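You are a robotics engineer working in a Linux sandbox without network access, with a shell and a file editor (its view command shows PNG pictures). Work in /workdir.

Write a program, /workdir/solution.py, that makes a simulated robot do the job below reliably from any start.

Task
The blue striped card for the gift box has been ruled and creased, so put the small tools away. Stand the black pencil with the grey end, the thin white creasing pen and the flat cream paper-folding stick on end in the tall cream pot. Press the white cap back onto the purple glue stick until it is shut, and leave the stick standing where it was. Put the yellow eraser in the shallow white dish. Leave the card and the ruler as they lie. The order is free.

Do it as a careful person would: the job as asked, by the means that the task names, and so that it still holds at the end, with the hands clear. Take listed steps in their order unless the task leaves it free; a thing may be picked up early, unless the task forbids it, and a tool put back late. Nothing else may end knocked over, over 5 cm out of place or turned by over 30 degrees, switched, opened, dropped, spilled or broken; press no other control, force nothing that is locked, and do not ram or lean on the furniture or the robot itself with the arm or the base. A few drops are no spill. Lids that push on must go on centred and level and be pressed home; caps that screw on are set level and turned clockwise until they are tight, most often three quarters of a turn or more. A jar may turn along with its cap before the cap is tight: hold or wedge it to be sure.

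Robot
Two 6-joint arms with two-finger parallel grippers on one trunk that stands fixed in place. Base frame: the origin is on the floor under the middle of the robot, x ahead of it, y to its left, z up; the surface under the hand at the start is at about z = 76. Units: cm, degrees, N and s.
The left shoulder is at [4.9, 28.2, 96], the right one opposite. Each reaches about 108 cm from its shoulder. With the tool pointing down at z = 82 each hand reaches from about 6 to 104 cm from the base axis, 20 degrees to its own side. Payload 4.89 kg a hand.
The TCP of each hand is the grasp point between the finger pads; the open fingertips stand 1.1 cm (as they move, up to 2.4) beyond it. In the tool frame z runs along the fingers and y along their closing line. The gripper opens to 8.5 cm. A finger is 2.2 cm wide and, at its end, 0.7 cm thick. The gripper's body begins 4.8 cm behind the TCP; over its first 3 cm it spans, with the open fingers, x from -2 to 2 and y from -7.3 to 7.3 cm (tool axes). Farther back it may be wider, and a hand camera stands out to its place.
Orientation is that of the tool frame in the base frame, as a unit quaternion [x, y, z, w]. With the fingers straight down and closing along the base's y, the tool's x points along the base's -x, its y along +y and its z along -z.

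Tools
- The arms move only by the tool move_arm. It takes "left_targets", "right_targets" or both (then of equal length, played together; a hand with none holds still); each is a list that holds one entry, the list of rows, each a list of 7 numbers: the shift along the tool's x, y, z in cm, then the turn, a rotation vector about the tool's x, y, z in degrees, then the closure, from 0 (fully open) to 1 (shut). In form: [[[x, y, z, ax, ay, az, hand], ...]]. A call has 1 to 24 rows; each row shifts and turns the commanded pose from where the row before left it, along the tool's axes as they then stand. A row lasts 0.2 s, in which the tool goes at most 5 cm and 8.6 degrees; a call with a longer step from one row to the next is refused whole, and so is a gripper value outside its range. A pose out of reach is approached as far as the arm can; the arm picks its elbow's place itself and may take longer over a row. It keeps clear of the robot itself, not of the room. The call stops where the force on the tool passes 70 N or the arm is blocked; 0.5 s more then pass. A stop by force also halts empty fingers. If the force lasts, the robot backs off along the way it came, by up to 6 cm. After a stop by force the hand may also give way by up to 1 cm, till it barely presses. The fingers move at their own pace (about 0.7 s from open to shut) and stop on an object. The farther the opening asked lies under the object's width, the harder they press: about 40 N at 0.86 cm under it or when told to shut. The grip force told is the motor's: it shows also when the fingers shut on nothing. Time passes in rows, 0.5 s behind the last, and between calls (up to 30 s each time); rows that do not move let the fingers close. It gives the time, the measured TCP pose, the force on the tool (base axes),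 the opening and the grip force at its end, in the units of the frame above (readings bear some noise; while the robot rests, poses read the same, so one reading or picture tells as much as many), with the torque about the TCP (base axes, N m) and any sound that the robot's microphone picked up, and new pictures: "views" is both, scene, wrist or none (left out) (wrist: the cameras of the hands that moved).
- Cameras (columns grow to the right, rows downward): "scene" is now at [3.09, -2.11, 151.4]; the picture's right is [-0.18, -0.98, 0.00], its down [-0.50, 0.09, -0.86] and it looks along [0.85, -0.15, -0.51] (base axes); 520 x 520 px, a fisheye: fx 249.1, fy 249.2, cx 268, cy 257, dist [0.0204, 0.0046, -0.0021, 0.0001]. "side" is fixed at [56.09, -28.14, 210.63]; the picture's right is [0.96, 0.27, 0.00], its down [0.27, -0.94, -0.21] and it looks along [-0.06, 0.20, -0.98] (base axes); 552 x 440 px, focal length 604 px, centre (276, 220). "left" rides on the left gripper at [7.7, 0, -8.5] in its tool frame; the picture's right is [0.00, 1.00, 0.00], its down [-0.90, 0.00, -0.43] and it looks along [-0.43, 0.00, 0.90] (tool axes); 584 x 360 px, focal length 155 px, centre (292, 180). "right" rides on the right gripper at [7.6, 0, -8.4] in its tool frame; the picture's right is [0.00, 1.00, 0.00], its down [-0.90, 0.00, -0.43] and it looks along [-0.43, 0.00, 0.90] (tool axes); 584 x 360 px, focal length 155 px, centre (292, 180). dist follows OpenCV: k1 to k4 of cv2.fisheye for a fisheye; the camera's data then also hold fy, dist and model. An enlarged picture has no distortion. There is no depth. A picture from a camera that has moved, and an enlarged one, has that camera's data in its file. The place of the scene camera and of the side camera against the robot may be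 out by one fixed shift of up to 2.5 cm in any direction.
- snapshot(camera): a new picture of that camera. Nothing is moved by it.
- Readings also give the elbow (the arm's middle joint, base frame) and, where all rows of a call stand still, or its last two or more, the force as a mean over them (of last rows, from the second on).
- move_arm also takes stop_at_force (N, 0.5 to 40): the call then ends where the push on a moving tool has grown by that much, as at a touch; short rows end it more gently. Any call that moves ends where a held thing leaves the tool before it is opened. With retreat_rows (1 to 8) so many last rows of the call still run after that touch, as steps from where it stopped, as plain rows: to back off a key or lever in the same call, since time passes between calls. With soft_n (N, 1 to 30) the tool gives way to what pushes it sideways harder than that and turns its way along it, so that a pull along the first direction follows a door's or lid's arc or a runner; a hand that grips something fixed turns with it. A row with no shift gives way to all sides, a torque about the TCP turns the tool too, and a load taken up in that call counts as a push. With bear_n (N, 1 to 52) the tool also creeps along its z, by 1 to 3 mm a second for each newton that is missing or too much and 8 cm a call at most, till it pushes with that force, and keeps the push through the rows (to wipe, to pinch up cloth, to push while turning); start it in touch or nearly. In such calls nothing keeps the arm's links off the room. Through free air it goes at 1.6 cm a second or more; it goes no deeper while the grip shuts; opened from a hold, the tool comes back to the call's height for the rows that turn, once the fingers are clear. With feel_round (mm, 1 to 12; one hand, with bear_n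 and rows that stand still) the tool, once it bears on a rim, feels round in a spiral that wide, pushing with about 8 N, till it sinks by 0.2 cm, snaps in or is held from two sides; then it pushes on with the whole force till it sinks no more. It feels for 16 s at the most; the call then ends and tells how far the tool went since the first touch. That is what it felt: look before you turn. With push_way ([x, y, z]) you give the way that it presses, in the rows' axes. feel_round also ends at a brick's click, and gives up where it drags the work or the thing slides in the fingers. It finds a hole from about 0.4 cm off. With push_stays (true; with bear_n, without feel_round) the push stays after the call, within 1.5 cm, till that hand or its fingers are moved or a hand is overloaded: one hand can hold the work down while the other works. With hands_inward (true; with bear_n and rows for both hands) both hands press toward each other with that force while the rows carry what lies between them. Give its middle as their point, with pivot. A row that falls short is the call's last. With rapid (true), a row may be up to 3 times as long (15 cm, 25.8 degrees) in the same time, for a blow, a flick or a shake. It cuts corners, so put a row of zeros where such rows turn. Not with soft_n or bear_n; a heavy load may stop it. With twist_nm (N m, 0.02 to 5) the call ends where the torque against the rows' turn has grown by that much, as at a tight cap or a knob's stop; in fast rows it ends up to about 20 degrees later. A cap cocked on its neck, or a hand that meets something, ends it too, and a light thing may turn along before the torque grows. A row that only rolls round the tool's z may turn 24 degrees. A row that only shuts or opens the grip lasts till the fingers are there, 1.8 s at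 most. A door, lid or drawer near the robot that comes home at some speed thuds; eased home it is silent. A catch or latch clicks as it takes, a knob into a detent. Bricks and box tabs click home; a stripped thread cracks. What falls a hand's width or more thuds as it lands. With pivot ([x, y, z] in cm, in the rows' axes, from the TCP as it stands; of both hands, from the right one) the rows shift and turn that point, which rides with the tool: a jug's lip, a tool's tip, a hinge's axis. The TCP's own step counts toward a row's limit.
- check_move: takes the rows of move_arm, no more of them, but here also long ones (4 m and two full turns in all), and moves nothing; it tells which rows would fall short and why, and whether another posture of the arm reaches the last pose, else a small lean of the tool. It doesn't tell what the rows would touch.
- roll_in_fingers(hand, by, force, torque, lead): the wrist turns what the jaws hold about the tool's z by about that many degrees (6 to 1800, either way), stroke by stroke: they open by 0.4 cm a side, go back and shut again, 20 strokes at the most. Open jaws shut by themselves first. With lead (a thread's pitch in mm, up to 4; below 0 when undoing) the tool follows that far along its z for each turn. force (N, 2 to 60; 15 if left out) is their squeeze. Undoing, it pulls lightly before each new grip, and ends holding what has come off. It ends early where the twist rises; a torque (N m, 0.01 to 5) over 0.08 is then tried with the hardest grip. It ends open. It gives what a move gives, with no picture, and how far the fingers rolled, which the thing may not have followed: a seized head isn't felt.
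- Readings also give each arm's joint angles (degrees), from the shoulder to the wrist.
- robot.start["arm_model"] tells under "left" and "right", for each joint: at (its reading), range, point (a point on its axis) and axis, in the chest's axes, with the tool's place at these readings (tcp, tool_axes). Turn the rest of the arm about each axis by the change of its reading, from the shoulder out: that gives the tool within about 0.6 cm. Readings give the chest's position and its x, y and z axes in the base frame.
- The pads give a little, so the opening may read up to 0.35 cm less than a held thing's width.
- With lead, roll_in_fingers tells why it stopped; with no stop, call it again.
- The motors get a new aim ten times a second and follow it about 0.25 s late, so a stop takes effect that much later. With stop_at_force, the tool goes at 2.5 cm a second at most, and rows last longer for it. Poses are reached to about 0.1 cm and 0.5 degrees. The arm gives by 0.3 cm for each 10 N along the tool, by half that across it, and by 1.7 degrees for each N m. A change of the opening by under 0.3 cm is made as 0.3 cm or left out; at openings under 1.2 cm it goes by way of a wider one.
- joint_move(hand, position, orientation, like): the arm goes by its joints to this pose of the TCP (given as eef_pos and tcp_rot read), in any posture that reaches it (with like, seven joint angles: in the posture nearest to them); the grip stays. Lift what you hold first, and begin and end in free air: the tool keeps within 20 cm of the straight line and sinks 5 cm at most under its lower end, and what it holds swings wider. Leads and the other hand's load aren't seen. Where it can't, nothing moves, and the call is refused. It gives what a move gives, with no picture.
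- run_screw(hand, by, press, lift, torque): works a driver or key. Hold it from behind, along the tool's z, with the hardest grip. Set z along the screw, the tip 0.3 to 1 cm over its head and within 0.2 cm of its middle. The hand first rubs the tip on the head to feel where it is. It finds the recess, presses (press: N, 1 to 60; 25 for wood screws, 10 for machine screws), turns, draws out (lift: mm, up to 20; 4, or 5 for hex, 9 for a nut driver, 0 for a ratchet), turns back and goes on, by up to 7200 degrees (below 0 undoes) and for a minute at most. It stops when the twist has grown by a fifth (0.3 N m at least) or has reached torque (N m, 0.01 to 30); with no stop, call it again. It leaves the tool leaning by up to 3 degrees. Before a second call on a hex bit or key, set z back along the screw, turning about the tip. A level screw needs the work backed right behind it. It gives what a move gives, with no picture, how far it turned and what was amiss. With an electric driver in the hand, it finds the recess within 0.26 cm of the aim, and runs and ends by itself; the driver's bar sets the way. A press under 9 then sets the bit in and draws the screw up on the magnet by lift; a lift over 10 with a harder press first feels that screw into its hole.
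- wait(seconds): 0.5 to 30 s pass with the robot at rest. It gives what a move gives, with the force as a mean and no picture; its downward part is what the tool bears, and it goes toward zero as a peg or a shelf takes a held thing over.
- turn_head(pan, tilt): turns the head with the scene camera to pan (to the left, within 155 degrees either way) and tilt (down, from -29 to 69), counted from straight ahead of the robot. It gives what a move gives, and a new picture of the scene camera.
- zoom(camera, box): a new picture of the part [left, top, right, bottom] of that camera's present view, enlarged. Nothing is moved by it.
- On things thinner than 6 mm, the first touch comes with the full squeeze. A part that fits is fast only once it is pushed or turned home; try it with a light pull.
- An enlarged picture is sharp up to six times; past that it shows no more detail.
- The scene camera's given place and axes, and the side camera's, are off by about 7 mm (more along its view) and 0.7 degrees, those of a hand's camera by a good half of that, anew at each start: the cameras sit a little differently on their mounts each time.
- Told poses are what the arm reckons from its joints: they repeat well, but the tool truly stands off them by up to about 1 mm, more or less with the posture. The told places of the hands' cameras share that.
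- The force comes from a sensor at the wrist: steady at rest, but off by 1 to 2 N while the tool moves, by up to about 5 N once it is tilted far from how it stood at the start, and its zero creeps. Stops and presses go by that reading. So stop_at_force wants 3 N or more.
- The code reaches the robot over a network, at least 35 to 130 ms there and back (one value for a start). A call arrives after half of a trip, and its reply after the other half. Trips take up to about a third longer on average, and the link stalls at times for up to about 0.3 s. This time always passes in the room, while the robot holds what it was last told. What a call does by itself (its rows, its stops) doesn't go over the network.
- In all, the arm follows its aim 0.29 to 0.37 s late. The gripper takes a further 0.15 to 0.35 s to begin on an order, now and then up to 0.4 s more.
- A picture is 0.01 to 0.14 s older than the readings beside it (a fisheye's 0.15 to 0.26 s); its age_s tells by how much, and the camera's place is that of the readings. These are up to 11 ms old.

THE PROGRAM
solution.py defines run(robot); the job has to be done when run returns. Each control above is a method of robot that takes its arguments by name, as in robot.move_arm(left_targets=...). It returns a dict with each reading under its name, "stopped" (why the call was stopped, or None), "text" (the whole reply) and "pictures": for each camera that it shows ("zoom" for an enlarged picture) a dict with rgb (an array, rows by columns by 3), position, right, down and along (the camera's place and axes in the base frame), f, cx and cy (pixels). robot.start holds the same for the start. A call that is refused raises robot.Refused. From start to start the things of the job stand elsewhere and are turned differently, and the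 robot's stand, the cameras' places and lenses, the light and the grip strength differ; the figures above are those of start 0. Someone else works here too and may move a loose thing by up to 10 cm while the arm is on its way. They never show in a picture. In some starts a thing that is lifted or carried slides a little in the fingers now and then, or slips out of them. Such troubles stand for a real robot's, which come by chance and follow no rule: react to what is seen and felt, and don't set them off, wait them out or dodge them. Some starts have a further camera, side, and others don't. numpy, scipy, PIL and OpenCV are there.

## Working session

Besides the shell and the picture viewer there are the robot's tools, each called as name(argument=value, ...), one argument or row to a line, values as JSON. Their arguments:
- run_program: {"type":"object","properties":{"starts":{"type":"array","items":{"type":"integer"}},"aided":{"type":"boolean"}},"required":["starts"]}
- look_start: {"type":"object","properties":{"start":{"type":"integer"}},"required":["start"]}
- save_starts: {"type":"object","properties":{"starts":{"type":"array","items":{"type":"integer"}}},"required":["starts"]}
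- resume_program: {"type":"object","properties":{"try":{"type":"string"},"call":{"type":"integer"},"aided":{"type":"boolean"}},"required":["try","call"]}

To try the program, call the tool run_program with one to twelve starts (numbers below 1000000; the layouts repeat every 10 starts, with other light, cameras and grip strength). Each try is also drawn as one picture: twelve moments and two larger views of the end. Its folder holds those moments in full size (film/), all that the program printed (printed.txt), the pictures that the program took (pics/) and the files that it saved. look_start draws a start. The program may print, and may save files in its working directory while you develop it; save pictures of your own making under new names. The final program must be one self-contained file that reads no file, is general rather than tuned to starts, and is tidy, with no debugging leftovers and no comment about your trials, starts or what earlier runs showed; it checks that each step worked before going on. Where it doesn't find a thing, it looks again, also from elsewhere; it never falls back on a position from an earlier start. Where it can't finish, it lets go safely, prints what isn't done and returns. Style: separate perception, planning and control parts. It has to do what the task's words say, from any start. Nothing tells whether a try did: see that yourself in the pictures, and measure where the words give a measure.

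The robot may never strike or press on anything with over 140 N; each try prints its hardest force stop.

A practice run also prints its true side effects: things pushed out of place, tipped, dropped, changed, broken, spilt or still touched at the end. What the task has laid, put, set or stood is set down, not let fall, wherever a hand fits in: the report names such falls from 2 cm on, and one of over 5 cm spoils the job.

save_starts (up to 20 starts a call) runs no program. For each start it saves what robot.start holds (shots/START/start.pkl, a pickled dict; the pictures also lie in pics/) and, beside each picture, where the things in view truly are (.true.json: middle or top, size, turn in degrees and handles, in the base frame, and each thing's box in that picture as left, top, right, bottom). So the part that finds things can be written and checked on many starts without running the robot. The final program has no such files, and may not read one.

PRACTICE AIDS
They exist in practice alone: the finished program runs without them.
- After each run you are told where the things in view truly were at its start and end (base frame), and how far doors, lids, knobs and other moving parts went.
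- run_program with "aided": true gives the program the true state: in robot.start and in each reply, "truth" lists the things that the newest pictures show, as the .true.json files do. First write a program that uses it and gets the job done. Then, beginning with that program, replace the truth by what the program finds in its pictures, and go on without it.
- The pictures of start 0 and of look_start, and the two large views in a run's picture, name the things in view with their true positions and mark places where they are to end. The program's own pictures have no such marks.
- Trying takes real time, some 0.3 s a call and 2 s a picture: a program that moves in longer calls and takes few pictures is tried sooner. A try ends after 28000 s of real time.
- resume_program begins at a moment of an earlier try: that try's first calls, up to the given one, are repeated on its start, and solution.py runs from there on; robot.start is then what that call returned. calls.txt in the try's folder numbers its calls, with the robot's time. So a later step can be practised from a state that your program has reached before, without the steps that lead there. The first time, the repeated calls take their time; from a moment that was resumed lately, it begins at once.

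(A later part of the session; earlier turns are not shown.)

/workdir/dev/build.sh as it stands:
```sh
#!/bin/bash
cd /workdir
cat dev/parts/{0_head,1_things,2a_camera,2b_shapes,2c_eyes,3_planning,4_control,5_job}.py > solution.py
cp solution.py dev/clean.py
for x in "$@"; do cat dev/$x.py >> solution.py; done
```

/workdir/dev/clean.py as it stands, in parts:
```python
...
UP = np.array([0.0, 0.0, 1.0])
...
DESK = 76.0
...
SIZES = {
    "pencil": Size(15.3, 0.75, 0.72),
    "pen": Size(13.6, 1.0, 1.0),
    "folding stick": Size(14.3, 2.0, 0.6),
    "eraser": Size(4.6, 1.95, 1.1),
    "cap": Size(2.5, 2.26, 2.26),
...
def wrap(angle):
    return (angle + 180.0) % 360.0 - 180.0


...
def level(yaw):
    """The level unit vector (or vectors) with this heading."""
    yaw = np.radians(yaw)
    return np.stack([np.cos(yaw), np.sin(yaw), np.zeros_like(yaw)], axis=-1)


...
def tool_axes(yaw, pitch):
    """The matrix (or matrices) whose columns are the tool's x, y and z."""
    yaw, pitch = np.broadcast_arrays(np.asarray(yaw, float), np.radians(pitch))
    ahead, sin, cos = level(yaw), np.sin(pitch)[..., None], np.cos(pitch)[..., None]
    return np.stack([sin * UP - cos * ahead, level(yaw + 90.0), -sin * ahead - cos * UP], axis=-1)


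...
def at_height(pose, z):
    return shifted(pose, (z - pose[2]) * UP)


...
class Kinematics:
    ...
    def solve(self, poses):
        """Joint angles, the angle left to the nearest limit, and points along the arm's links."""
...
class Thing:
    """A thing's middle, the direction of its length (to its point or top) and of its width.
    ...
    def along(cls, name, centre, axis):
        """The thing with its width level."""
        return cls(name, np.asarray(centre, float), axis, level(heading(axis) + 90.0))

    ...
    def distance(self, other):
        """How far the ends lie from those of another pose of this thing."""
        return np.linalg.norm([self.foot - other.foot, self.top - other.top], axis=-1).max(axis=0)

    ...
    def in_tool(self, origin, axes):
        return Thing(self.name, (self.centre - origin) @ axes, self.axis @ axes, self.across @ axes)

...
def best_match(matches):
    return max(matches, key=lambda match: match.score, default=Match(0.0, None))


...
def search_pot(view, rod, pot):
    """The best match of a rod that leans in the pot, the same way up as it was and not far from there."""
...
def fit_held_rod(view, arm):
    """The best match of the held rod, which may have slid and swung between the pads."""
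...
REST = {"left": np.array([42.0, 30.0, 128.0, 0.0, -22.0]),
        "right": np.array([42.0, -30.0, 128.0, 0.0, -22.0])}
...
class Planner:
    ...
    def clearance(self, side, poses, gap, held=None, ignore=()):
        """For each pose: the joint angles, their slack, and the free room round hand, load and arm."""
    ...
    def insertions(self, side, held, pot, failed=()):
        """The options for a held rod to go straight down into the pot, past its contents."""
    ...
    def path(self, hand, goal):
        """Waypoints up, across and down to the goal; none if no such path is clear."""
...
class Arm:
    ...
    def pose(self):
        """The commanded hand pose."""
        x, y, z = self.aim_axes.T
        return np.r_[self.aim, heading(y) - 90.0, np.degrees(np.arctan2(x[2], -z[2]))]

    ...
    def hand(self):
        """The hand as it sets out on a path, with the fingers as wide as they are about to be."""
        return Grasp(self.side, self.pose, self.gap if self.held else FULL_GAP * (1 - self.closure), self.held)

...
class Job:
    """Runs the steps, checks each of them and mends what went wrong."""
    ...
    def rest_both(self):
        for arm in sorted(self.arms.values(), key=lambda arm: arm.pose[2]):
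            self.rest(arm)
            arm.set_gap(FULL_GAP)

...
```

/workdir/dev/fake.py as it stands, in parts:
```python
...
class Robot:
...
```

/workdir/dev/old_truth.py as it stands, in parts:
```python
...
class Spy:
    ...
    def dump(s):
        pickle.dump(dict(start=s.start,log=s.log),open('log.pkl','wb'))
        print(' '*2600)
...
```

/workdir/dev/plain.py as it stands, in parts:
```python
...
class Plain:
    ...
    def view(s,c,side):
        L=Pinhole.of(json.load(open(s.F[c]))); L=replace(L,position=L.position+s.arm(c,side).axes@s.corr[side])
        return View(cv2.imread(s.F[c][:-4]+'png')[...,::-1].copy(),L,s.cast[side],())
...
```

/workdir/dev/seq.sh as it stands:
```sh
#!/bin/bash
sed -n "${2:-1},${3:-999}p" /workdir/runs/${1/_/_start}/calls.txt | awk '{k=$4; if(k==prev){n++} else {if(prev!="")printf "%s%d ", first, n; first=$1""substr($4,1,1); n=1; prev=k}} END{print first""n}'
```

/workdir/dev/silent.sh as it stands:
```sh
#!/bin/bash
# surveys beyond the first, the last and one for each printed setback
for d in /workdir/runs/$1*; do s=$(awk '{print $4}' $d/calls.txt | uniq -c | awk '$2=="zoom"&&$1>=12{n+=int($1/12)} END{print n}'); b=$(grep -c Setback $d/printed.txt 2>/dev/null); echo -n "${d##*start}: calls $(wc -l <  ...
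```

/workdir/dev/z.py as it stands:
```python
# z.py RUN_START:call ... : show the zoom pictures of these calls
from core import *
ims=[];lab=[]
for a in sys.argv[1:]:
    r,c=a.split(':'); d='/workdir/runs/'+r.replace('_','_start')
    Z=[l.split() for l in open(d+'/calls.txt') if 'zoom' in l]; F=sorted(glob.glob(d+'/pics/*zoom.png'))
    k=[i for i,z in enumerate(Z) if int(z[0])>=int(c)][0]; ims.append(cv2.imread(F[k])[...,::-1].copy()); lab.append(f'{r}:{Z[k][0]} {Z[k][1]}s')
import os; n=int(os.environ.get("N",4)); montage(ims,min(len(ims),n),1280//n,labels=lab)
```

```bash
cd /workdir/dev && export OMP_NUM_THREADS=1 OPENBLAS_NUM_THREADS=1 && cp ../solution.py final_v5.py && cp -r parts parts_v7 && ./silent.sh 033; for s in 5000 5303 5404 5909 5707; do echo $s; ./seq.sh 033_$s 55; done; python capcheck.py 033
```

```text
5000: calls 229 setbacks 1 extra 0; 5101: calls 209 setbacks 0 extra 0; 5202: calls 209 setbacks 0 extra 0; 5303: calls 229 setbacks 1 extra 0; 5404: calls 260 setbacks 1 extra 0; 5505: calls 215 setbacks 0 extra 0; 5606: calls 227 setbacks 0 extra 0; 5707: calls 208 setbacks 0 extra 0; 5808: calls 196 setbacks 0 extra 0; 5909: calls 248 setbacks 1 extra 0; 
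5000
55m5 60z2 62m4 66z1 67m1 68z2 70m1 71z3 74m5 79z3 82m1 83z1 84m2 86z1 87m2 89z1 90m1 91z2 93m1 94z3 97m1 98z3 101m6 107z4 111m2 113z3 116m1 117z1 118m2 120z1 121m2 123z1 124m3 127z2 129m1 130z1 131m1 132z2 134m6 140z4 144m2 146z3 149m1 150z1 151m2 153z1 154m4 158j1 159m2 161z12 173m1 174z2 176m3 179z2 181m2 183z1 184m2 186z2 188m6 194z4 198m3 201z3 204m1 205z1 206m2 208z1 209m2 211z1 212m4 216z12 228m2
5303
55m1 56z2 58m4 62z1 63m3 66z1 67m1 68z2 70m4 74z12 86m2 88z1 89m1 90z2 92m5 97z3 100m3 103z1 104m2 106z1 107m2 109z1 110m1 111j1 112m2 114z2 116m1 117z1 118m1 119z2 121m6 127z4 131m1 132z2 134m1 135z1 136m2 138z1 139m2 141z1 142m3 145z2 147m1 148z2 150m2 152z3 155m6 161z4 165m1 166z1 167m1 168z2 170m1 171z1 172m2 174z1 175m2 177z1 178m3 181z2 183m2 185z1 186m1 187z2 189m6 195z4 199m3 202z3 205m1 206z1 207m2 209z1 210m2 212z1 213m3 216z12 228m2
5404
55m2 57z2 59m4 63z1 64m1 65z1 66m1 67z2 69m5 74z3 77m2 79z1 80m2 82z1 83m2 85z1 86m1 87z2 89m1 90z1 91m1 92z2 94m6 100z4 104m2 106z3 109m1 110z1 111m2 113z1 114m2 116z1 117m1 118z2 120m1 121z2 123m1 124z3 127m6 133z4 137m3 140z2 142m1 143z4 147m1 148z1 149m2 151z1 152m2 154z1 155m1 156z2 158m2 160z4 164m1 165z4 169m6 175z4 179m11 190z12 202m2 204z2 206m1 207z4 211m1 212z4 216m6 222z4 226m2 228z3 231m1 232z1 233m2 235z1 236m2 238z1 239m1 240z2 242m5 247z12 259m2
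5909
55z1 56m4 60z1 61m3 64z1 65m1 66z2 68m5 73z3 76m2 78z2 80m2 82z2 84m2 86z1 87m1 88z2 90m2 92z1 93m1 94z2 96m6 102z4 106m2 108z3 111m1 112z1 113m2 115z1 116m2 118z1 119m1 120z2 122m2 124z2 126m1 127z4 131m6 137z4 141m3 144z2 146m1 147z3 150m1 151z1 152m2 154z1 155m2 157z1 158m1 159z2 161m1 162z2 164m1 165z3 168m6 174z4 178m9 187z12 199m1 200z2 202m1 203z2 205m1 206z3 209m6 215z4 219m2 221z3 224m1 225z1 226m2 228z1 229m2 231z1 232m3 235z12 247m2
5707
55m3 58z2 60m4 64z1 65m2 67z1 68m1 69z2 71m5 76z3 79m1 80z2 82m2 84z1 85m2 87z1 88m1 89z2 91m1 92z3 95m1 96z5 101m6 107z4 111m1 112z2 114m1 115z1 116m2 118z1 119m2 121z1 122m1 123z2 125m1 126z4 130m1 131z4 135m6 141z4 145m1 146z3 149m1 150z1 151m2 153z1 154m2 156z1 157m3 160z2 162m2 164z1 165m1 166z2 168m6 174z4 178m3 181z2 183m1 184z1 185m2 187z1 188m2 190z1 191m4 195z12 207m2
['5000 z83.16 0.4', '5101 z82.77 0.8', '5202 z82.89 0.7', '5303 z82.60 0.7', '5404 z82.96 0.5', '5505 z82.90 0.8', '5606 z82.67 0.7', '5707 z83.25 0.8', '5808 z83.21 0.8', '5909 z83.25 0.7']
['5000 z83.24 0.7', '5101 z82.90 0.7', '5202 z82.97 0.7', '5303 z83.05 0.7', '5404 z82.96 0.4', '5505 z82.98 0.7', '5606 z82.91 0.5', '5707 z83.18 0.7', '5808 z83.12 0.7', '5909 z82.97 0.6']
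```

View /workdir/dev/a.png

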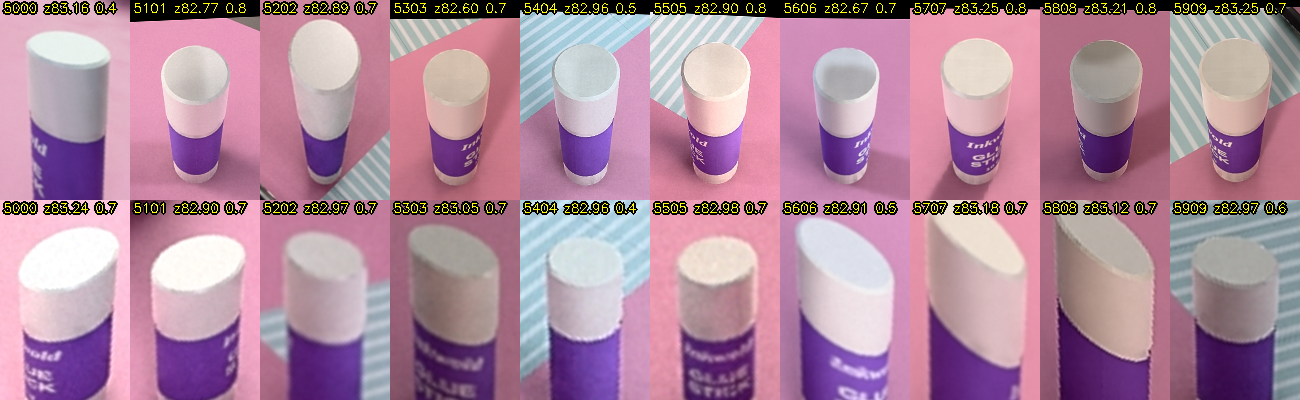

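```bash
cd /workdir/dev && export OMP_NUM_THREADS=1 OPENBLAS_NUM_THREADS=1 && N=5 python z.py 033_5000:{140,148,150,153,174} 033_5303:{66,68,69,88,109} 033_5404:{168,175,176,222,230} 033_5909:{167,174,175,215,223} 033_5707:{58,80,89,90,108}; sed -n 146,161p ../runs/033_start5000/calls.txt | awk '{printf "%s:%s%s ",$1,$2,substr($4,1,1)}'; echo;  sed -n 62,114p ../runs/033_start5303/calls.txt | awk '{printf "%s:%s%s ",$1,$2,substr($4,1,1)}'
```

```text
146:227.8z 147:228.1z 148:228.4z 149:231.8m 150:231.9z 151:235.6m 152:237.9m 153:238.0z 154:239.9m 155:240.9m 156:241.8m 157:242.6m 158:245.9j 159:248.5m 160:250.7m 161:250.8z 
62:88.9z 63:93.3m 64:97.7m 65:98.7m 66:98.8z 67:101.1m 68:101.3z 69:101.9z 70:107.8m 71:108.8m 72:111.0m 73:113.0m 74:113.1z 75:113.3z 76:113.4z 77:113.6z 78:113.7z 79:113.8z 80:114.1z 81:114.2z 82:114.3z 83:114.5z 84:114.6z 85:114.7z 86:139.2m 87:140.2m 88:140.4z 89:142.9m 90:143.0z 91:143.7z 92:146.8m 93:148.2m 94:150.0m 95:152.0m 96:153.4m 97:153.5z 98:153.8z 99:154.3z 100:157.9m 101:161.3m 102:162.3m 103:162.4z 104:164.8m 105:167.2m 106:167.3z 107:169.3m 108:171.7m 109:171.9z 110:175.7m 111:177.5j 112:181.6m 113:182.6m 114:182.7z 
```

View /workdir/dev/a.png

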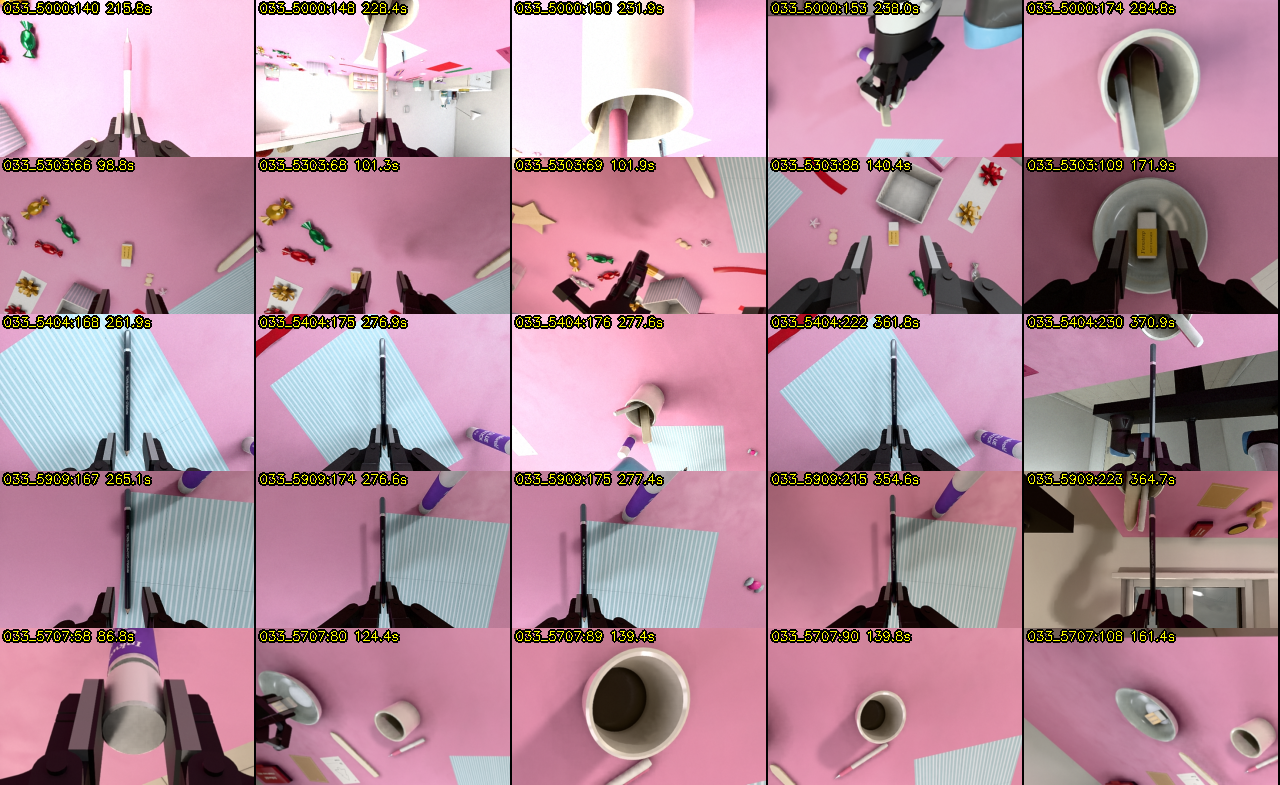

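```bash
cd /workdir/dev && export OMP_NUM_THREADS=1 OPENBLAS_NUM_THREADS=1 && cat pottrace.py; cat fake.py | head -70; cat spy.py
```

```text
# pottrace.py RUN_START x y [name]: fitted place of the pot in each zoom picture that shows it
from core import *
d='/workdir/runs/'+sys.argv[1].replace('_','_start'); name=sys.argv[4] if len(sys.argv)>4 else 'pot'
t=Thing.along(name,[float(sys.argv[2]),float(sys.argv[3]),DESK+SIZES[name].length/2],UP)
Z=[l.split() for l in open(d+'/calls.txt') if 'zoom' in l]; F=sorted(glob.glob(d+'/pics/*zoom.json'))
for z,f in zip(Z,F):
    L=Pinhole.of(json.load(open(f))); px=L.project(np.array([t.top,t.foot]))
    if (px>15).all() and (px<[570,345]).all() and np.linalg.norm(L.position-t.centre)<42:
        im=cv2.imread(f[:-4]+'png')[...,::-1].copy(); v=View(im,L,0,()); m=fit_on_desk(v,t,1.0)
        if m.score>0.5: t=m.thing; print(z[0],z[1],np.round(t.centre[:2],1),round(float(m.score),1),end=' | ')
import sys,time,io,contextlib; sys.path[:0]=['/workdir/dev']
from common import load
import clean as S
from clean import *
START=load(0)[0]
class Robot:
    class Refused(Exception): pass
    def __init__(s): s.start=START; s.r={k:v for k,v in START.items() if k!='pictures'}; s.r.update(stopped=None,text=''); s.t=0; s.swings=0
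    def move_arm(s,left_targets=None,right_targets=None,**kw):
        k='left' if left_targets else 'right'; rows=(left_targets or right_targets)[0]; r=s.r=dict(s.r); assert len(rows)<=24
        p=np.array(r[k+'_eef_pos']); R=Rotation.from_quat(r[k+'_tcp_rot'])
        for w in rows:
            assert np.linalg.norm(w[:3])<=5 and np.linalg.norm(w[3:6])<=8.6
            p=p+R.apply(w[:3]); R=R*Rotation.from_rotvec(w[3:6],degrees=True)
        s.t+=0.2*len(rows)+0.6; r[k+'_eef_pos']=p; r[k+'_tcp_rot']=R.as_quat(); r[k+'_finger_gap']=8.5*(1-w[6]) if w[6]<1 else s.job.grasp.held.extent(CLOSING); r['text']='heard: snap' if np.random.rand()<.7 else ''
        return r
    def joint_move(s,hand,position,orientation,like):
        s.swings+=1; r=s.r=dict(s.r); r[hand+'_eef_pos']=position; r[hand+'_tcp_rot']=orientation; return r
class FEyes:
    def __init__(s,robot,world,arms): s.w=world; s.T=robot.T
    def calibrate(s): pass
    def survey(s):
        s.w.corner=np.array([30,-60.])
        for n in s.w.missing(): s.w.things[n]=s.T[n]
    def track(s,n): return 0.
    def measure(s,a,n): s.w.unchecked.discard(n); return 0.
    def measure_held(s,a): pass
    def contents(s,a,h):
        if h=='pot':
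            for n in RODS:
                if s.w.at_home(n):
                    t=s.w[n]; p=s.w['pot']; sg=np.sign(t.axis[2]); up=t.axis*sg; f=t.centre-up*t.size.length/2; f[2]=DESK+.45; m=f+up*8.55/up[2]; d=unit(up*[1,1,0])
                    while np.linalg.norm((m-p.top)[:2])<2.28: m=m+0.03*d
                    up=unit(m-f); s.w.things[n]=Thing(n,f+up*t.size.length/2,up*sg,t.across)
        s.w.unchecked.clear(); return [n for n in HOMES if s.w.at_home(n)]
S.Eyes=FEyes
def layout(seed,sep):
    g=np.random.default_rng(seed); T={}
    for n in (*STANDING,*HOMES):
        while 1:
            A=attitudes(n); a=A[0] if g.random()<.75 else A[g.integers(len(A))]
            t=a.moved(np.r_[g.uniform(37,92),g.uniform(-45,38),DESK,0,0,g.uniform(0,360)]); P=np.linspace(t.foot,t.top,12)
            if all(np.linalg.norm((P[:,None]-np.linspace(o.foot,o.top,12))[...,:2],axis=-1).min()>sep+(t.size.width+o.size.width)/2 for o in T.values()): T[n]=t; break
    return T
def one(seed):
    r=Robot(); r.T=layout(seed,1.5); j=r.job=S.Job(r); o=io.StringIO(); t0=time.process_time()
    with contextlib.redirect_stdout(o): left=j.run()
    return r,j,left,o.getvalue(),time.process_time()-t0
if __name__=='__main__':
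    S.ROUNDS=1; ts=[]
    for seed in (range(*map(int,sys.argv[1].split(':'))) if ':' in sys.argv[1] else map(int,sys.argv[1:])):
        r,j,left,o,dt=one(seed); ts.append((r.t,dt))
        if o or left or r.swings: print(seed,'LEFT',[(n,r.T[n].centre[:2].round(0).tolist(),round(r.T[n].axis[2]),r.T[HOMES[n]].centre[:2].round(0).tolist()) for n in left],'swings',r.swings,dict(Counter(l[17:] for l in o.splitlines())))
    print(len(ts),np.mean(ts,0),np.max(ts,0))


import pickle, time, traceback, functools
NAMES={'graphite pencil':'pencil','creasing pen':'pen','paper burnisher':'folding stick','eraser':'eraser','glue stick cap':'cap','glue stick':'glue stick','brush pot':'pot','bead dish':'dish'}
np.set_printoptions(precision=2,suppress=True,linewidth=200)
class Spy:
    def __init__(s,robot):
        s.r=robot; s.start=robot.start; s.Refused=robot.Refused; s.T={}; s.fresh=set(); s.log=[]; s.note(robot.start); s.last=robot.start; s.n=0; s.stack=[]
    def note(s,r):
        for t in r.get('truth',[]):
            if t['name'] in NAMES: s.T[NAMES[t['name']]]=t; s.fresh.add(NAMES[t['name']])
    def say(s,*a): print(f"{s.n:4d} {s.last.get('clock',0):6.1f}",' '*len(s.stack),*a)
    def __getattr__(s,k):
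        def f(**kw):
            r=getattr(s.r,k)(**kw); s.n+=1
            if 'left_eef_pos' in r: s.last=r; s.fresh=set()
            s.note(r)
            if 'heard' in r['text']: s.say('HEARD',[l for l in r['text'].splitlines() if 'heard' in l])
            if r.get('stopped'):
                side='left' if 'left_targets' in kw else 'right'
                s.say('stop:',r['stopped'][:60],np.array(r[side+'_eef_pos']),np.array(r[side+'_wrist_force']))
            if k=='joint_move': s.say('JOINT MOVE')
            return r
        return f
    def err(s,t):
        if t is None or t.name not in s.T: return ''
        e=t.centre-s.T[t.name]['centre']
        return f"err{'' if t.name in s.fresh else '(stale)'} {e}"+(' BIGERR' if np.linalg.norm(e)>1.5 and t.name in s.fresh else '')
SPY=None
def show(v):
    if isinstance(v,Arm): return v.side
    if isinstance(v,Thing): return f"<{v.name} {v.centre} {v.axis} {SPY.err(v)}>"
    if isinstance(v,Match): return f"{v.score:.2f} {show(v.thing)}"
    if isinstance(v,(float,np.floating)): return f"{v:.2f}"
    if isinstance(v,Grasp): return f"{v.side} {v.pose} gap {v.gap:.1f}"
    if isinstance(v,np.ndarray): return str(v) if v.size<8 else ''
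    if isinstance(v,(str,bool,np.bool_,int,Insertion)) or v is None: return str(v)
    if isinstance(v,list) and all(isinstance(x,str) for x in v): return str(v)
    return ''
def traced(f,enter=False,args=True):
    @functools.wraps(f)
    def g(*a,**k):
        head=f.__name__+' '+(' '.join(filter(None,map(show,a))) if args else '')
        if enter: SPY.say(head)
        SPY.stack.append((f.__name__,*[x for x in a if isinstance(x,str)])); t=time.process_time()
        try: r=f(*a,**k)
        finally: SPY.stack.pop()
        if not enter: SPY.say(head,'->',show(r),f"({time.process_time()-t:.1f}s)")
        return r
    return g
for n in 'take_stock seek_at inspect pick leave confirm recover bring_out stand_in_pot put_in_dish fit_cap press_cap go'.split(): setattr(Job,n,traced(getattr(Job,n),True))
for n in 'track measure contents scan search dips_into_pot'.split(): setattr(Eyes,n,traced(getattr(Eyes,n)))
Job.hook_cap=traced(Job.hook_cap); Eyes.find_near=traced(Eyes.find_near,args=False); Planner.best_grasp=traced(Planner.best_grasp,args=False)
for n in 'fit_held_cap fit_held_rod fit_on_stick search_pot desk_corner colour_cast mount_error'.split(): globals()[n]=traced(globals()[n],args=False)
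_sd=search_desk
def search_desk(view,name,*a,**k):
    r=_sd(view,name,*a,**k)
    if SPY.stack[-1][0]!='find_near':
        r2=sorted(r,key=lambda m:-m.score); SPY.say('best',show(best_match(r)),'next',[round(float(m.score),2) for m in r2[1:] if m.thing.distance(r2[0].thing)>2][:1])
    return r
_look=Camera.look
def look(c,*a,**k):
    v=_look(c,*a,**k); arm=c.arm; R=SPY
    R.log.append(dict(tag=R.stack[-1] if R.stack else ('calib',),side=arm.side,png=cv2.imencode('.jpg',v.rgb,[cv2.IMWRITE_JPEG_QUALITY,98,cv2.IMWRITE_JPEG_SAMPLING_FACTOR,cv2.IMWRITE_JPEG_SAMPLING_FACTOR_444])[1],lens=vars(v.lens),cast=v.cast,blockers=c.blockers() if k.get('past_hand',True) else (),truth=dict(R.T),fresh=set(R.fresh),call=R.n,clock=R.last['clock'],
        tool=(arm.position,arm.axes,arm.gap),held=arm.held and vars(arm.held),corner=R.job.world.corner,clutter=R.job.world.clutter.astype('f2'),world={n:vars(t) for n,t in R.job.world.things.items()}))
    return v
Camera.look=look
_init=Job.__init__
def init(s,robot): _init(s,robot); robot.job=s
Job.__init__=init
_run=run
def run(robot):
    global SPY
    SPY=Spy(robot)
    try: _run(SPY)
    except Exception: print('CRASH',traceback.format_exc())
    SPY.say('END cpu',round(time.process_time()))
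    pickle.dump(dict(start=SPY.start,log=SPY.log),open('log.pkl','wb'))
    print(' '*2600)
```

```bash
cd /workdir/dev && export OMP_NUM_THREADS=1 OPENBLAS_NUM_THREADS=1 && python pottrace.py 033_5707 40.9 -2.7; echo; python pottrace.py 033_5707 46.4 -2.3 | cut -c1-400; echo; cat > x2.py <<'E'
import plain
from fake import *
np.set_printoptions(precision=2,suppress=True,linewidth=200)
def case(r,c,potv,potside,T):
    P=plain.Plain(r); a=P.arm(c,'right',0.7); rb=Robot(); rb.T={}; j=S.Job(rb); w=j.world
    w.corner=np.array([30,-60.])
    for n,xy in T.items(): w.things[n]=Thing.along(n,[*xy,DESK+SIZES[n].length/2],UP)
    v=P.view(potv,potside)
    for n in('folding stick','pen'):
        m=plain.best_match(plain.search_pot(v,plain.Thing.along(n,w['pot'].top,u),w['pot']) for u in(UP,-UP)); w.things[n]=Thing(**vars(m.thing)); print(n,m.score,m.thing.centre)
    arm=j.arms['right']; rb.r['right_eef_pos']=a.position; rb.r['right_tcp_rot']=Rotation.from_matrix(a.axes).as_quat(); rb.r['right_finger_gap']=0.6; arm.reply=rb.r; arm.aim,arm.aim_axes=arm.position,arm.axes
    return j,arm,P
if __name__=='__main__':
  for args,pen in((('033_5404',175,157,'right',{'pot':(54.9,9.3),'glue stick':(65.9,1.1),'dish':(42.6,-26.5)}),(79.6,11.2,147)),(('033_5909',174,160,'right',{'pot':(43.3,-33.4),'glue stick':(56,6.9),'dish':(38,-16.2)}),(64.8,.5,4))):
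    j,arm,P=case(*args); print('pose',arm.pose)
    for yaw in (pen[2],pen[2]+180):
        t=Thing.along('pencil',[*pen[:2],76.36+3],level(yaw))
        if np.linalg.norm(t.top-arm.position)<7: arm.held=t.in_tool(arm.position,arm.axes)
    opts=j.planner.insertions('right',arm.held,j.world['pot']); seen=set()
    for o in opts:
        if o.pose[3] in seen: continue
        seen.add(o.pose[3]); J,s,room=j.planner.clearance('right',o.pose[None],0.6,arm.held)
        print(round(o.cost,1),o.pose,s,room,len(j.planner.path(arm.hand,o.pose)))
    print('start',j.planner.clearance('right',arm.pose[None],0.6,arm.held))
E
python x2.py
```

```text
24 37.8 [40.6 -2.8] 0.9 | 25 38.2 [40.6 -2.8] 0.8 | 27 41.2 [46.4 -2.5] 0.7 | 28 41.6 [46.5 -2.5] 0.6 | 30 46.6 [46.3 -2.6] 0.8 | 31 47.0 [46.3 -2.6] 0.8 | 33 50.1 [46.6 -2.4] 0.6 | 34 50.6 [46.6 -2.5] 0.6 | 89 139.4 [46.3 -2. ] 0.7 | 90 139.8 [46.3 -1.9] 0.7 | 92 143.3 [46.1 -1.8] 0.8 | 118 177.9 [46.2 -2. ] 0.7 | 121 181.8 [46.2 -2. ] 0.7 | 124 187.6 [46.2 -1.9] 0.6 | 126 192.4 [46.4 -1.8] 0.7 | 129 193.6 [46.4 -1.8] 0.7 | 131 196.2 [46.4 -2. ] 0.6 | 133 197.0 [46.4 -1.9] 0.6 | 156 230.2 [46.2 -2. ] 0.6 | 160 241.6 [46.9 -2.5] 0.5 | 161 242.0 [46.9 -2.5] 0.6 | 187 288.2 [47.5 -2.7] 0.5 | 190 292.3 [47.1 -2.6] 0.5 | 
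27 41.2 [46.5 -2.5] 0.7 | 28 41.6 [46.5 -2.5] 0.6 | 30 46.6 [46.3 -2.6] 0.8 | 31 47.0 [46.3 -2.6] 0.8 | 33 50.1 [46.6 -2.4] 0.6 | 34 50.6 [46.6 -2.5] 0.6 | 89 139.4 [46.3 -2. ] 0.7 | 90 139.8 [46.3 -1.9] 0.8 | 92 143.3 [46.1 -1.8] 0.8 | 118 177.9 [46.2 -2. ] 0.7 | 121 181.8 [46.2 -2. ] 0.7 | 124 187.6 [46.2 -1.9] 0.6 | 126 192.4 [46.4 -1.8] 0.7 | 129 193.6 [46.4 -1.8] 0.7 | 131 196.2 [46.4 -2. ] 0

folding stick 0.6656756034776207 [57.46  9.91 83.58]
pen 0.8487407009766343 [53.83  8.71 82.54]
pose [  75.09   14.04   81.75 -212.69   19.8 ]
5.8 [ 55.39   8.1  100.17  45.   -63.2 ] [25.25] [0.89] 5
6.1 [ 55.65   8.   100.17  30.   -63.2 ] [25.84] [0.77] 5
6.3 [ 55.43   8.42 100.17  60.   -63.2 ] [25.86] [0.95] 5
6.5 [ 55.4    8.7  100.17   0.   -63.2 ] [29.14] [0.78] 0
6.9 [ 55.23   8.59 100.17 -15.   -63.2 ] [20.41] [1.19] 0
7.1 [ 56.35   8.45 100.2   15.   -59.2 ] [27.78] [0.69] 5
8.0 [ 54.33   9.63 100.09 -30.   -67.2 ] [8.53] [1.19] 0
8.1 [ 54.56   9.29 100.09 -60.   -67.2 ] [16.56] [1.56] 0
8.1 [ 54.37   8.99 100.09 -45.   -67.2 ] [9.29] [1.69] 0
9.0 [ 56.23   7.   100.09 120.   -67.2 ] [12.35] [1.71] 5
9.6 [ 56.35   6.99 100.09 135.   -67.2 ] [21.08] [1.54] 5
14.8 [ 55.45   8.41 100.17 105.   -63.2 ] [11.81] [1.65] 5
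start (array([[  35.31,   64.18,   42.59,  114.45,  108.3 , -113.24]]), array([30.59]), array([6.78]))
folding stick 0.6675206736425014 [ 42.48 -34.41  82.73]
pen 0.31601642711455974 [ 43.88 -35.62  83.21]
pose [69.91  0.89 81.59  4.46 19.94]
7.9 [  41.88  -31.46   99.87 -105.    -67.06] [21.65] [2.13] 0
8.2 [ 41.73 -31.39  99.87 -90.   -67.06] [19.6] [2.2] 0
8.3 [  41.61  -32.58   99.95 -120.    -63.06] [17.97] [1.91] 0
8.8 [ 41.42 -31.31  99.87 -75.   -67.06] [11.97] [2.28] 0
9.4 [  41.88  -32.17   99.95 -135.    -63.06] [11.08] [2.1] 0
9.8 [ 41.05 -32.1   99.87 -45.   -67.06] [12.42] [2.13] 0
9.9 [ 41.2  -31.71  99.87 -60.   -67.06] [7.94] [2.2] 0
13.3 [  42.67  -32.29   99.87 -150.    -67.06] [4.18] [1.98] 0
15.0 [ 45.16 -32.56  99.96  75.   -59.06] [15.92] [1.87] 0
17.9 [ 45.57 -33.22  99.96  60.   -59.06] [10.56] [1.43] 3
start (array([[21.96, 58.05, 48.05, 87.01, 84.11, 16.51]]), array([35.68]), array([5.66]))
```

```bash
cd /workdir/dev && export OMP_NUM_THREADS=1 OPENBLAS_NUM_THREADS=1 && cat > x3.py <<'E'
from x2 import *
def why(self,hand,goal):
    side, start, gap = hand.side, hand.pose, hand.gap
    ends = self.clearance(side, np.array([start, goal]), gap, hand.held)[2]
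    turn = wrap(goal[3] - start[3]); roomy = np.r_[60.0, np.sign(REST[side][1]) * 12.0]
    for detour, height, turn in itertools.product((False, True), [11,28,34], (turn, turn - np.copysign(360.0, turn))):
        end = np.r_[goal[:3], start[3] + turn, goal[4]]; top = max(DESK + height, min(start[2], end[2]))
        across = [at_height(start, max(top, start[2])), at_height(end, max(top, end[2]))]
        if detour: across[1:1] = [np.r_[roomy, top, start[3], 0.0], np.r_[roomy, top, end[3], 0.0]]
        waypoints = np.array([start, *across, end])
        legs = [np.linspace(a, b, 2 + int(np.linalg.norm((b - a) / [1.5, 1.5, 1.5, 6, 6]))) for a, b in zip(waypoints, waypoints[1:])]
        poses = np.vstack(legs); joints, slack, room = self.clearance(side, poses, gap, hand.held)
        from_ends = np.linalg.norm(poses[:, None, :3] - waypoints[[0, -1], :3], axis=-1)
        needed = np.minimum(2.0, (ends - 0.3 + 0.2 * from_ends).min(axis=1))
        needed[:len(legs[0])] = min(0.3, ends[0] - 0.1); needed[-len(legs[-1]):] = min(0.3, ends[1] - 0.1)
        i=np.argmin(room-needed); k=np.argmin(slack)
        print('  ',detour,height,round(turn),'room %.1f'%(room-needed)[i],poses[i].round(),'slack %.0f'%slack[k],poses[k].round(),joints[k].round(),'jump %.0f'%np.abs(np.diff(joints,axis=0)).max())
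for args,pen in((('033_5404',175,157,'right',{'pot':(54.9,9.3),'glue stick':(65.9,1.1),'dish':(42.6,-26.5)}),(79.6,11.2,147)),(('033_5909',174,160,'right',{'pot':(43.3,-33.4),'glue stick':(56,6.9),'dish':(38,-16.2)}),(64.8,.5,4))):
    j,arm,P=case(*args); print('pose',arm.pose)
    for yaw in (pen[2],pen[2]+180):
        t=Thing.along('pencil',[*pen[:2],76.36+3],level(yaw))
        if np.linalg.norm(t.top-arm.position)<7: arm.held=t.in_tool(arm.position,arm.axes)
    m=fit_held_rod(P.view(args[1],'right'),arm); print(m.score,m.thing.distance(arm.load),m.thing.axis); arm.held=m.thing.in_tool(arm.position,arm.axes)
    opts=j.planner.insertions('right',arm.held,j.world['pot']); print(len(opts),opts[0].pose); why(j.planner,arm.hand,opts[0].pose)
E
python x3.py; for c in 156 157 160 161 162 163 165 166 167 168 176 177 178; do echo -n "033_5404:$c "; done > l.txt; N=5 python z.py $(cat l.txt) 033_5404:204 033_5404:205
```

```text
folding stick 0.6656756034776207 [57.46  9.91 83.58]
pen 0.8487407009766343 [53.83  8.71 82.54]
pose [  75.09   14.04   81.75 -212.69   19.8 ]
0.8158652517227388 0.3278361577838695 [-0.85  0.53  0.02]
45 [ 55.25   8.26 100.27  45.   -62.15]
   False 11 -102 room -1.3 [  59.    9.   98. -297.  -48.] slack 25 [  55.    8.  100. -315.  -62.] [ 30.  26. 117. 204.  77.  -7.] jump 7
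   False 11 258 room -2.5 [ 61.  10.  97. -25. -40.] slack -5 [  70.   13.   90. -148.   -1.] [ 31.  55.  44.  98.  90. 180.] jump 355
   False 28 -102 room -0.1 [  57.    9.  104. -307.  -56.] slack -12 [  74.   14.  104. -221.   13.] [  34.   68.    0.   71.  103. -106.] jump 8
   False 28 258 room -0.9 [ 61.  10. 104. -25. -40.] slack -12 [  68.   12.  104. -127.   -8.] [ 32.  66.   0.  59.  93. 159.] jump 355
   False 34 -102 room 0.6 [  55.    8.  100. -315.  -62.] slack -12 [  75.   14.  106. -213.   20.] [  35.   68.    0.   75.  108. -113.] jump 15
   False 34 258 room -0.8 [ 61.  10. 110. -30. -38.] slack -12 [  75.   14.  106. -213.   20.] [  35.   68.    0.   75.  108. -113.] jump 355
   True 11 -102 room -1.1 [  67.    0.   87. -213.    9.] slack 25 [  55.    8.  100. -315.  -62.] [ 30.  26. 117. 204.  77.  -7.] jump 6
   True 11 258 room -1.1 [  67.    0.   87. -213.    9.] slack -4 [  60.  -12.   87. -165.    0.] [  17.   26.  100.  126.   90. -179.] jump 354
   True 28 -102 room 0.0 [  55.    8.  104. -315.  -62.] slack -1 [  75.   14.  104. -213.   20.] [  35.   63.   11.   82.  108. -113.] jump 11
   True 28 258 room 0.0 [ 55.   8. 104.  45. -62.] slack -4 [  60.  -12.  104. -165.    0.] [  17.   16.   86.  103.   90. -179.] jump 354
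   True 34 -102 room 0.6 [  55.    8.  100. -315.  -62.] slack -12 [  75.   14.  106. -213.   20.] [  35.   68.    0.   75.  108. -113.] jump 12
   True 34 258 room 0.6 [ 55.   8. 100.  45. -62.] slack -12 [  75.   14.  106. -213.   20.] [  35.   68.    0.   75.  108. -113.] jump 354
folding stick 0.6675206736425014 [ 42.48 -34.41  82.73]
pen 0.31601642711455974 [ 43.88 -35.62  83.21]
pose [69.91  0.89 81.59  4.46 19.94]
0.7888027925943679 0.3753282722023674 [1.   0.09 0.01]
69 [  42.11  -31.36  100.07 -105.    -66.57]
   False 11 -109 room -0.8 [ 44. -30.  99. -99. -62.] slack 22 [  42.  -31.  100. -105.  -67.] [ 23.  15. 104.  65. 136. 153.] jump 7
   False 11 251 room -0.8 [ 44. -30.  99. 241. -62.] slack -4 [ 50. -22.  96. 185. -43.] [   7.   25.   85.   67.   89. -179.] jump 357
   False 28 -109 room 1.3 [  42.  -31.  104. -105.  -67.] slack 1 [ 70.   1. 104.   4.  20.] [22. 59. 13. 53. 84. 17.] jump 16
   False 28 251 room 1.3 [ 42. -31. 104. 255. -67.] slack -4 [ 49. -23. 104. 189. -44.] [  8.  23.  77.  56.  91. 179.] jump 357
   False 34 -109 room 1.8 [  42.  -31.  100. -105.  -67.] slack -12 [ 70.   1. 106.   4.  20.] [22. 64.  0. 45. 84. 17.] jump 24
   False 34 251 room 1.8 [ 42. -31. 100. 255. -67.] slack -12 [ 70.   1. 106.   4.  20.] [22. 64.  0. 45. 84. 17.] jump 357
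   True 11 -109 room -1.2 [  44.  -30.   99. -105.  -61.] slack 22 [  42.  -31.  100. -105.  -67.] [ 23.  15. 104.  65. 136. 153.] jump 7
   True 11 251 room -1.2 [ 44. -30.  99. 255. -61.] slack -4 [ 60. -12.  87. 195.   0.] [  17.   26.  100.  126.   90. -179.] jump 354
   True 28 -109 room 1.3 [  42.  -31.  104. -105.  -67.] slack 1 [ 70.   1. 104.   4.  20.] [22. 59. 13. 53. 84. 17.] jump 15
   True 28 251 room 1.3 [ 42. -31. 104. 255. -67.] slack -4 [ 60. -12. 104. 195.   0.] [  17.   16.   86.  103.   90. -179.] jump 354
   True 34 -109 room 1.8 [  42.  -31.  100. -105.  -67.] slack -12 [ 70.   1. 106.   4.  20.] [22. 64.  0. 45. 84. 17.] jump 20
   True 34 251 room 1.8 [ 42. -31. 100. 255. -67.] slack -12 [ 70.   1. 106.   4.  20.] [22. 64.  0. 45. 84. 17.] jump 354
```

View /workdir/dev/a.png

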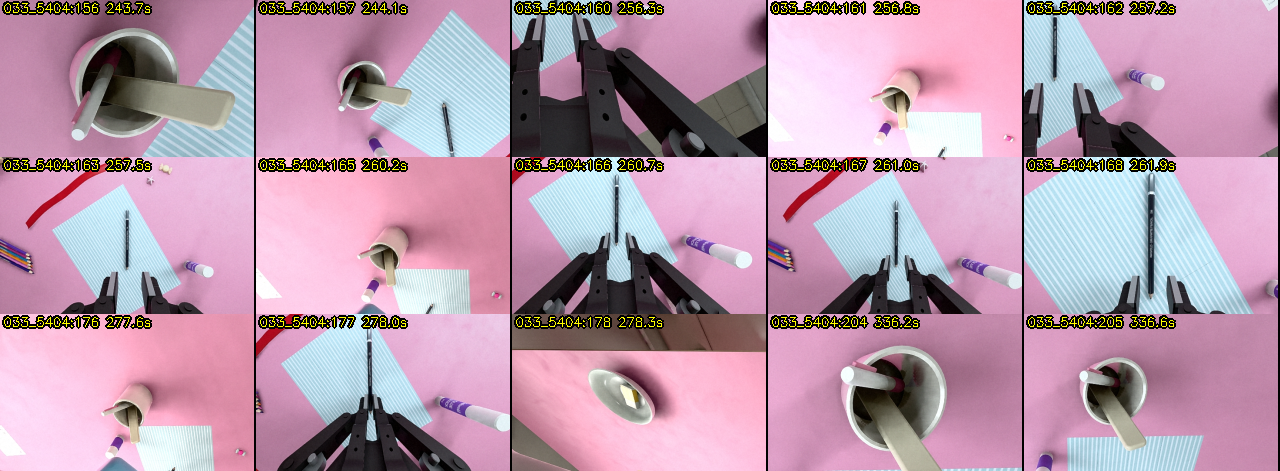

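```bash
cd /workdir && cat > solution.py <<'E'
def run(robot):
    print(robot.start["text"][:1500])
    for row in ([0,0,-3,0,0,0,0.8],[-4,0,-1.5,0,0,0,0.8],[-8,0,0,0,0,0,0.8]):
        print(robot.check_move(left_targets=[[row]])["text"][:400])
E
```

```text
(no output)
```

resume_program(
  try="033_start5000",
  call=155,
)

```text
start 5000: the program ran to its end; ended at 241 s after 3 calls; force stops 0; side effects: none; picture: runs/034_start5000/film.png
truly, at the start (base frame, cm): graphite pencil middle [72.1, 27.5, 76.4], turned -134.0 degrees; brush pot middle [47.7, 2.2, 80.5], turned -115.0 degrees; creasing pen middle [81.0, -9.4, 76.5], turned -104.0 degrees; paper burnisher middle [70.7, -11.5, 76.3], turned 72.0 degrees; glue stick middle [40.9, -3.5, 79.7], turned 127.0 degrees; eraser middle [66.6, 2.6, 76.5], turned -148.0 degrees; bead dish middle [51.9, -30.7, 77.9], turned 5.0 degrees; glue stick cap middle [48.0, 10.0, 77.2], turned -90.0 degrees; striped card middle [77.5, 20.4, 76.0], its own corners [[62.5, 31.4, 76.0], [62.3, 10.0, 76.0], [92.0, 9.6, 76.0], [92.2, 31.1, 76.0]], 100% lying open; gift tag middle [67.0, -26.0, 76.0], its own corners [[62.3, -23.4, 76.0], [62.8, -29.4, 76.0], [71.7, -28.6, 76.0], [71.2, -22.6, 76.0]], 100% lying open; gift tag middle [66.5, -35.5, 76.0], its own corners [[62.4, -32.0, 76.0], [61.7, -37.9, 76.0], [70.6, -39.0, 76.0], [71.3, -33.1, 76.0]], 100% lying open; bonbon charm middle [70.4, 39.0, 76.3], turned -117.0 degrees
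truly, at the end (base frame, cm): graphite pencil middle [72.1, 27.5, 76.4], turned -134.0 degrees; brush pot middle [47.7, 2.2, 80.5], turned -115.0 degrees; creasing pen middle [49.0, 0.7, 83.0], turned 178.0 degrees; paper burnisher middle [48.8, 2.4, 82.9], turned 171.0 degrees; glue stick middle [40.9, -3.6, 79.7], turned 125.0 degrees; eraser middle [51.8, -30.5, 77.2], turned -150.0 degrees; bead dish middle [51.9, -30.7, 77.9], turned 5.0 degrees; glue stick cap middle [40.9, -3.6, 83.1], turned -105.0 degrees; gift tag middle [67.0, -26.0, 76.0], its own corners [[62.3, -23.4, 76.0], [62.8, -29.4, 76.0], [71.7, -28.6, 76.0], [71.2, -22.6, 76.0]], 100% lying open; striped card middle [77.5, 20.4, 76.0], its own corners [[62.5, 31.4, 76.0], [62.3, 10.0, 76.0], [92.0, 9.6, 76.0], [92.2, 31.1, 76.0]], 100% lying open; gift tag middle [66.5, -35.5, 76.0], its own corners [[62.4, -32.0, 76.0], [61.7, -37.9, 76.0], [70.6, -39.0, 76.0], [71.3, -33.1, 76.0]], 100% lying open
truly, parts that move: ink pad lid turns from 0 (shut) to 150 (open) degrees: -0 at the start, -0 to -0 on the way, -0 at the end
clock: 240.9
left_eef_pos: [45.22, -0.48, 88.58]
left_tcp_rot: [-0.213, 0.795, 0.148, 0.549]
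left_wrist_force: [2.5, 1.0, -1.5]
left_torque: [0.14, -0.01, -0.02]
left_finger_gap: 1.95
left_grip_force: 0.0
left_joint angles: [56.5, 38.1, 0.0, 111.9, 159.4, 159.0, 79.9]
left_elbow: [19.9, 19.79, 129.49]
left hand out of reach, approached as far as the arm can: row 2 (row 2: the arm would meet the robot's body; short by 0.7 cm and 0.0 degrees)
right_eef_pos: [42.08, -30.0, 128.08]
right_tcp_rot: [-0.001, 0.981, 0.001, 0.192]
right_wrist_force: [-1.1, -0.1, 0.0]
right_torque: [0.01, -0.16, 0.0]
right_finger_gap: 2.87
right_grip_force: 0.0
right_joint angles: [-3.1, -28.0, 0.0, 98.3, 92.4, 88.7, -3.0]
right_elbow: [-13.9, -40.19, 133.5]
left joints allow a turn about the tool's z of: [10.0, -90.0]
chest position: [-0.02, 0.0, 96.01]
chest axes: [[1.0, 0.0, -0.0001], [0.0, 1.0, 0.0], [0.0001, 0.0, 1.0]]
head pan, tilt: [-9.6, 68.8]
left hand would fall short: row 1 (row 1: the arm would meet the robot's body; short by 3.0 cm and 0.0 degrees; another posture of the arm reaches the last pose)
left hand would fall short: row 1 (row 1: the arm would meet the robot's body; short by 4.1 cm and 0.0 degrees; no clear posture reaches the last pose from here; it does with the tool turned by [-5.0, -3.0, -14.0] degrees about the base axes)
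every row is in reach
```

```bash
cd /workdir/dev && ./build.sh && md5sum ../solution.py; ls ../runs | tail -2
```

```text
690a3e74b4390a5f3eacd0b08fd1e45b  ../solution.py
033_start5909
034_start5000
```

```bash
cd /workdir/dev && cat > probe.py <<'E'


import pickle
def run(robot):
    job=Job(robot); job.rest_both(); P=job.planner; g=np.random.default_rng(1); out=[]
    while len(out)<700:
        side=('left','right')[len(out)%2]; arm=job.arms[side]
        goal=np.array([g.uniform(30,60),g.uniform(-45,45),g.uniform(79,106),g.uniform(-180,180),g.choice([g.uniform(-85,-45),g.uniform(-85,-45),g.uniform(-45,45)])])
        J,s,room=P.clearance(side,goal[None],2.0)
        if s[0]<4 or room[0]<0.1: continue
        links=arm.kinematics.solve(goal[None])[2][0]
        if links[:4,0].min()>30 and g.random()<0.9: continue
        path=P.path(arm.hand,goal)
        if not path: continue
        W=[arm.pose,*path]; poses=[]
        for a,b in zip(W,W[1:]):
            if np.abs(a-b).max()>0.01: poses+=list(np.linspace(a,b,5 if len(W)>4 else 9)[1:])
        rows,position,axes=[],arm.position,arm.axes
        for pose in poses:
            new=tool_axes(pose[3],pose[4]); rows.append([float(v) for v in (*((pose[:3]-position)@axes),*Rotation.from_matrix(axes.T@new).as_rotvec(degrees=True),0.7)]); position,axes=pose[:3],new
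        try: t=robot.check_move(**{side+'_targets':[rows]})['text']
        except robot.Refused as e: t='REFUSED '+str(e)
        out.append((side,np.array(poses),t))
    pickle.dump(out,open('probe.pkl','wb'))
E
./build.sh probe
```

```text
(no output)
```

run_program(
  starts=[0],
  aided=true,
)

```text
start 0: the program ran to its end; ended at 85 s after 704 calls; force stops 0; side effects: none; picture: runs/035_start0/film.png
truly, at the start (base frame, cm): graphite pencil middle [72.1, 27.5, 76.4], turned -134.0 degrees; brush pot middle [47.7, 2.2, 80.5], turned -115.0 degrees; creasing pen middle [81.0, -9.4, 76.5], turned -104.0 degrees; paper burnisher middle [70.7, -11.5, 76.3], turned 72.0 degrees; glue stick middle [40.9, -3.5, 79.7], turned 127.0 degrees; eraser middle [66.6, 2.6, 76.5], turned -148.0 degrees; bead dish middle [51.9, -30.7, 77.9], turned 5.0 degrees; striped card middle [77.5, 20.4, 76.0], its own corners [[62.5, 31.4, 76.0], [62.3, 10.0, 76.0], [92.0, 9.6, 76.0], [92.2, 31.1, 76.0]], 100% lying open; gift tag middle [67.0, -26.0, 76.0], its own corners [[62.3, -23.4, 76.0], [62.8, -29.4, 76.0], [71.7, -28.6, 76.0], [71.2, -22.6, 76.0]], 100% lying open; bonbon charm middle [70.4, 39.0, 76.3], turned -117.0 degrees; glue stick cap middle [48.0, 10.0, 77.2], turned -90.0 degrees; gift tag middle [66.5, -35.5, 76.0], its own corners [[62.4, -32.0, 76.0], [61.7, -37.9, 76.0], [70.6, -39.0, 76.0], [71.3, -33.1, 76.0]], 100% lying open
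truly, at the end (base frame, cm): graphite pencil middle [72.1, 27.5, 76.4], turned -134.0 degrees; brush pot middle [47.7, 2.2, 80.5], turned -115.0 degrees; creasing pen middle [81.0, -9.4, 76.5], turned -104.0 degrees; paper burnisher middle [70.7, -11.5, 76.3], turned 72.0 degrees; glue stick middle [40.9, -3.5, 79.7], turned 127.0 degrees; eraser middle [66.6, 2.6, 76.5], turned -148.0 degrees; bead dish middle [51.9, -30.7, 77.9], turned 5.0 degrees
```

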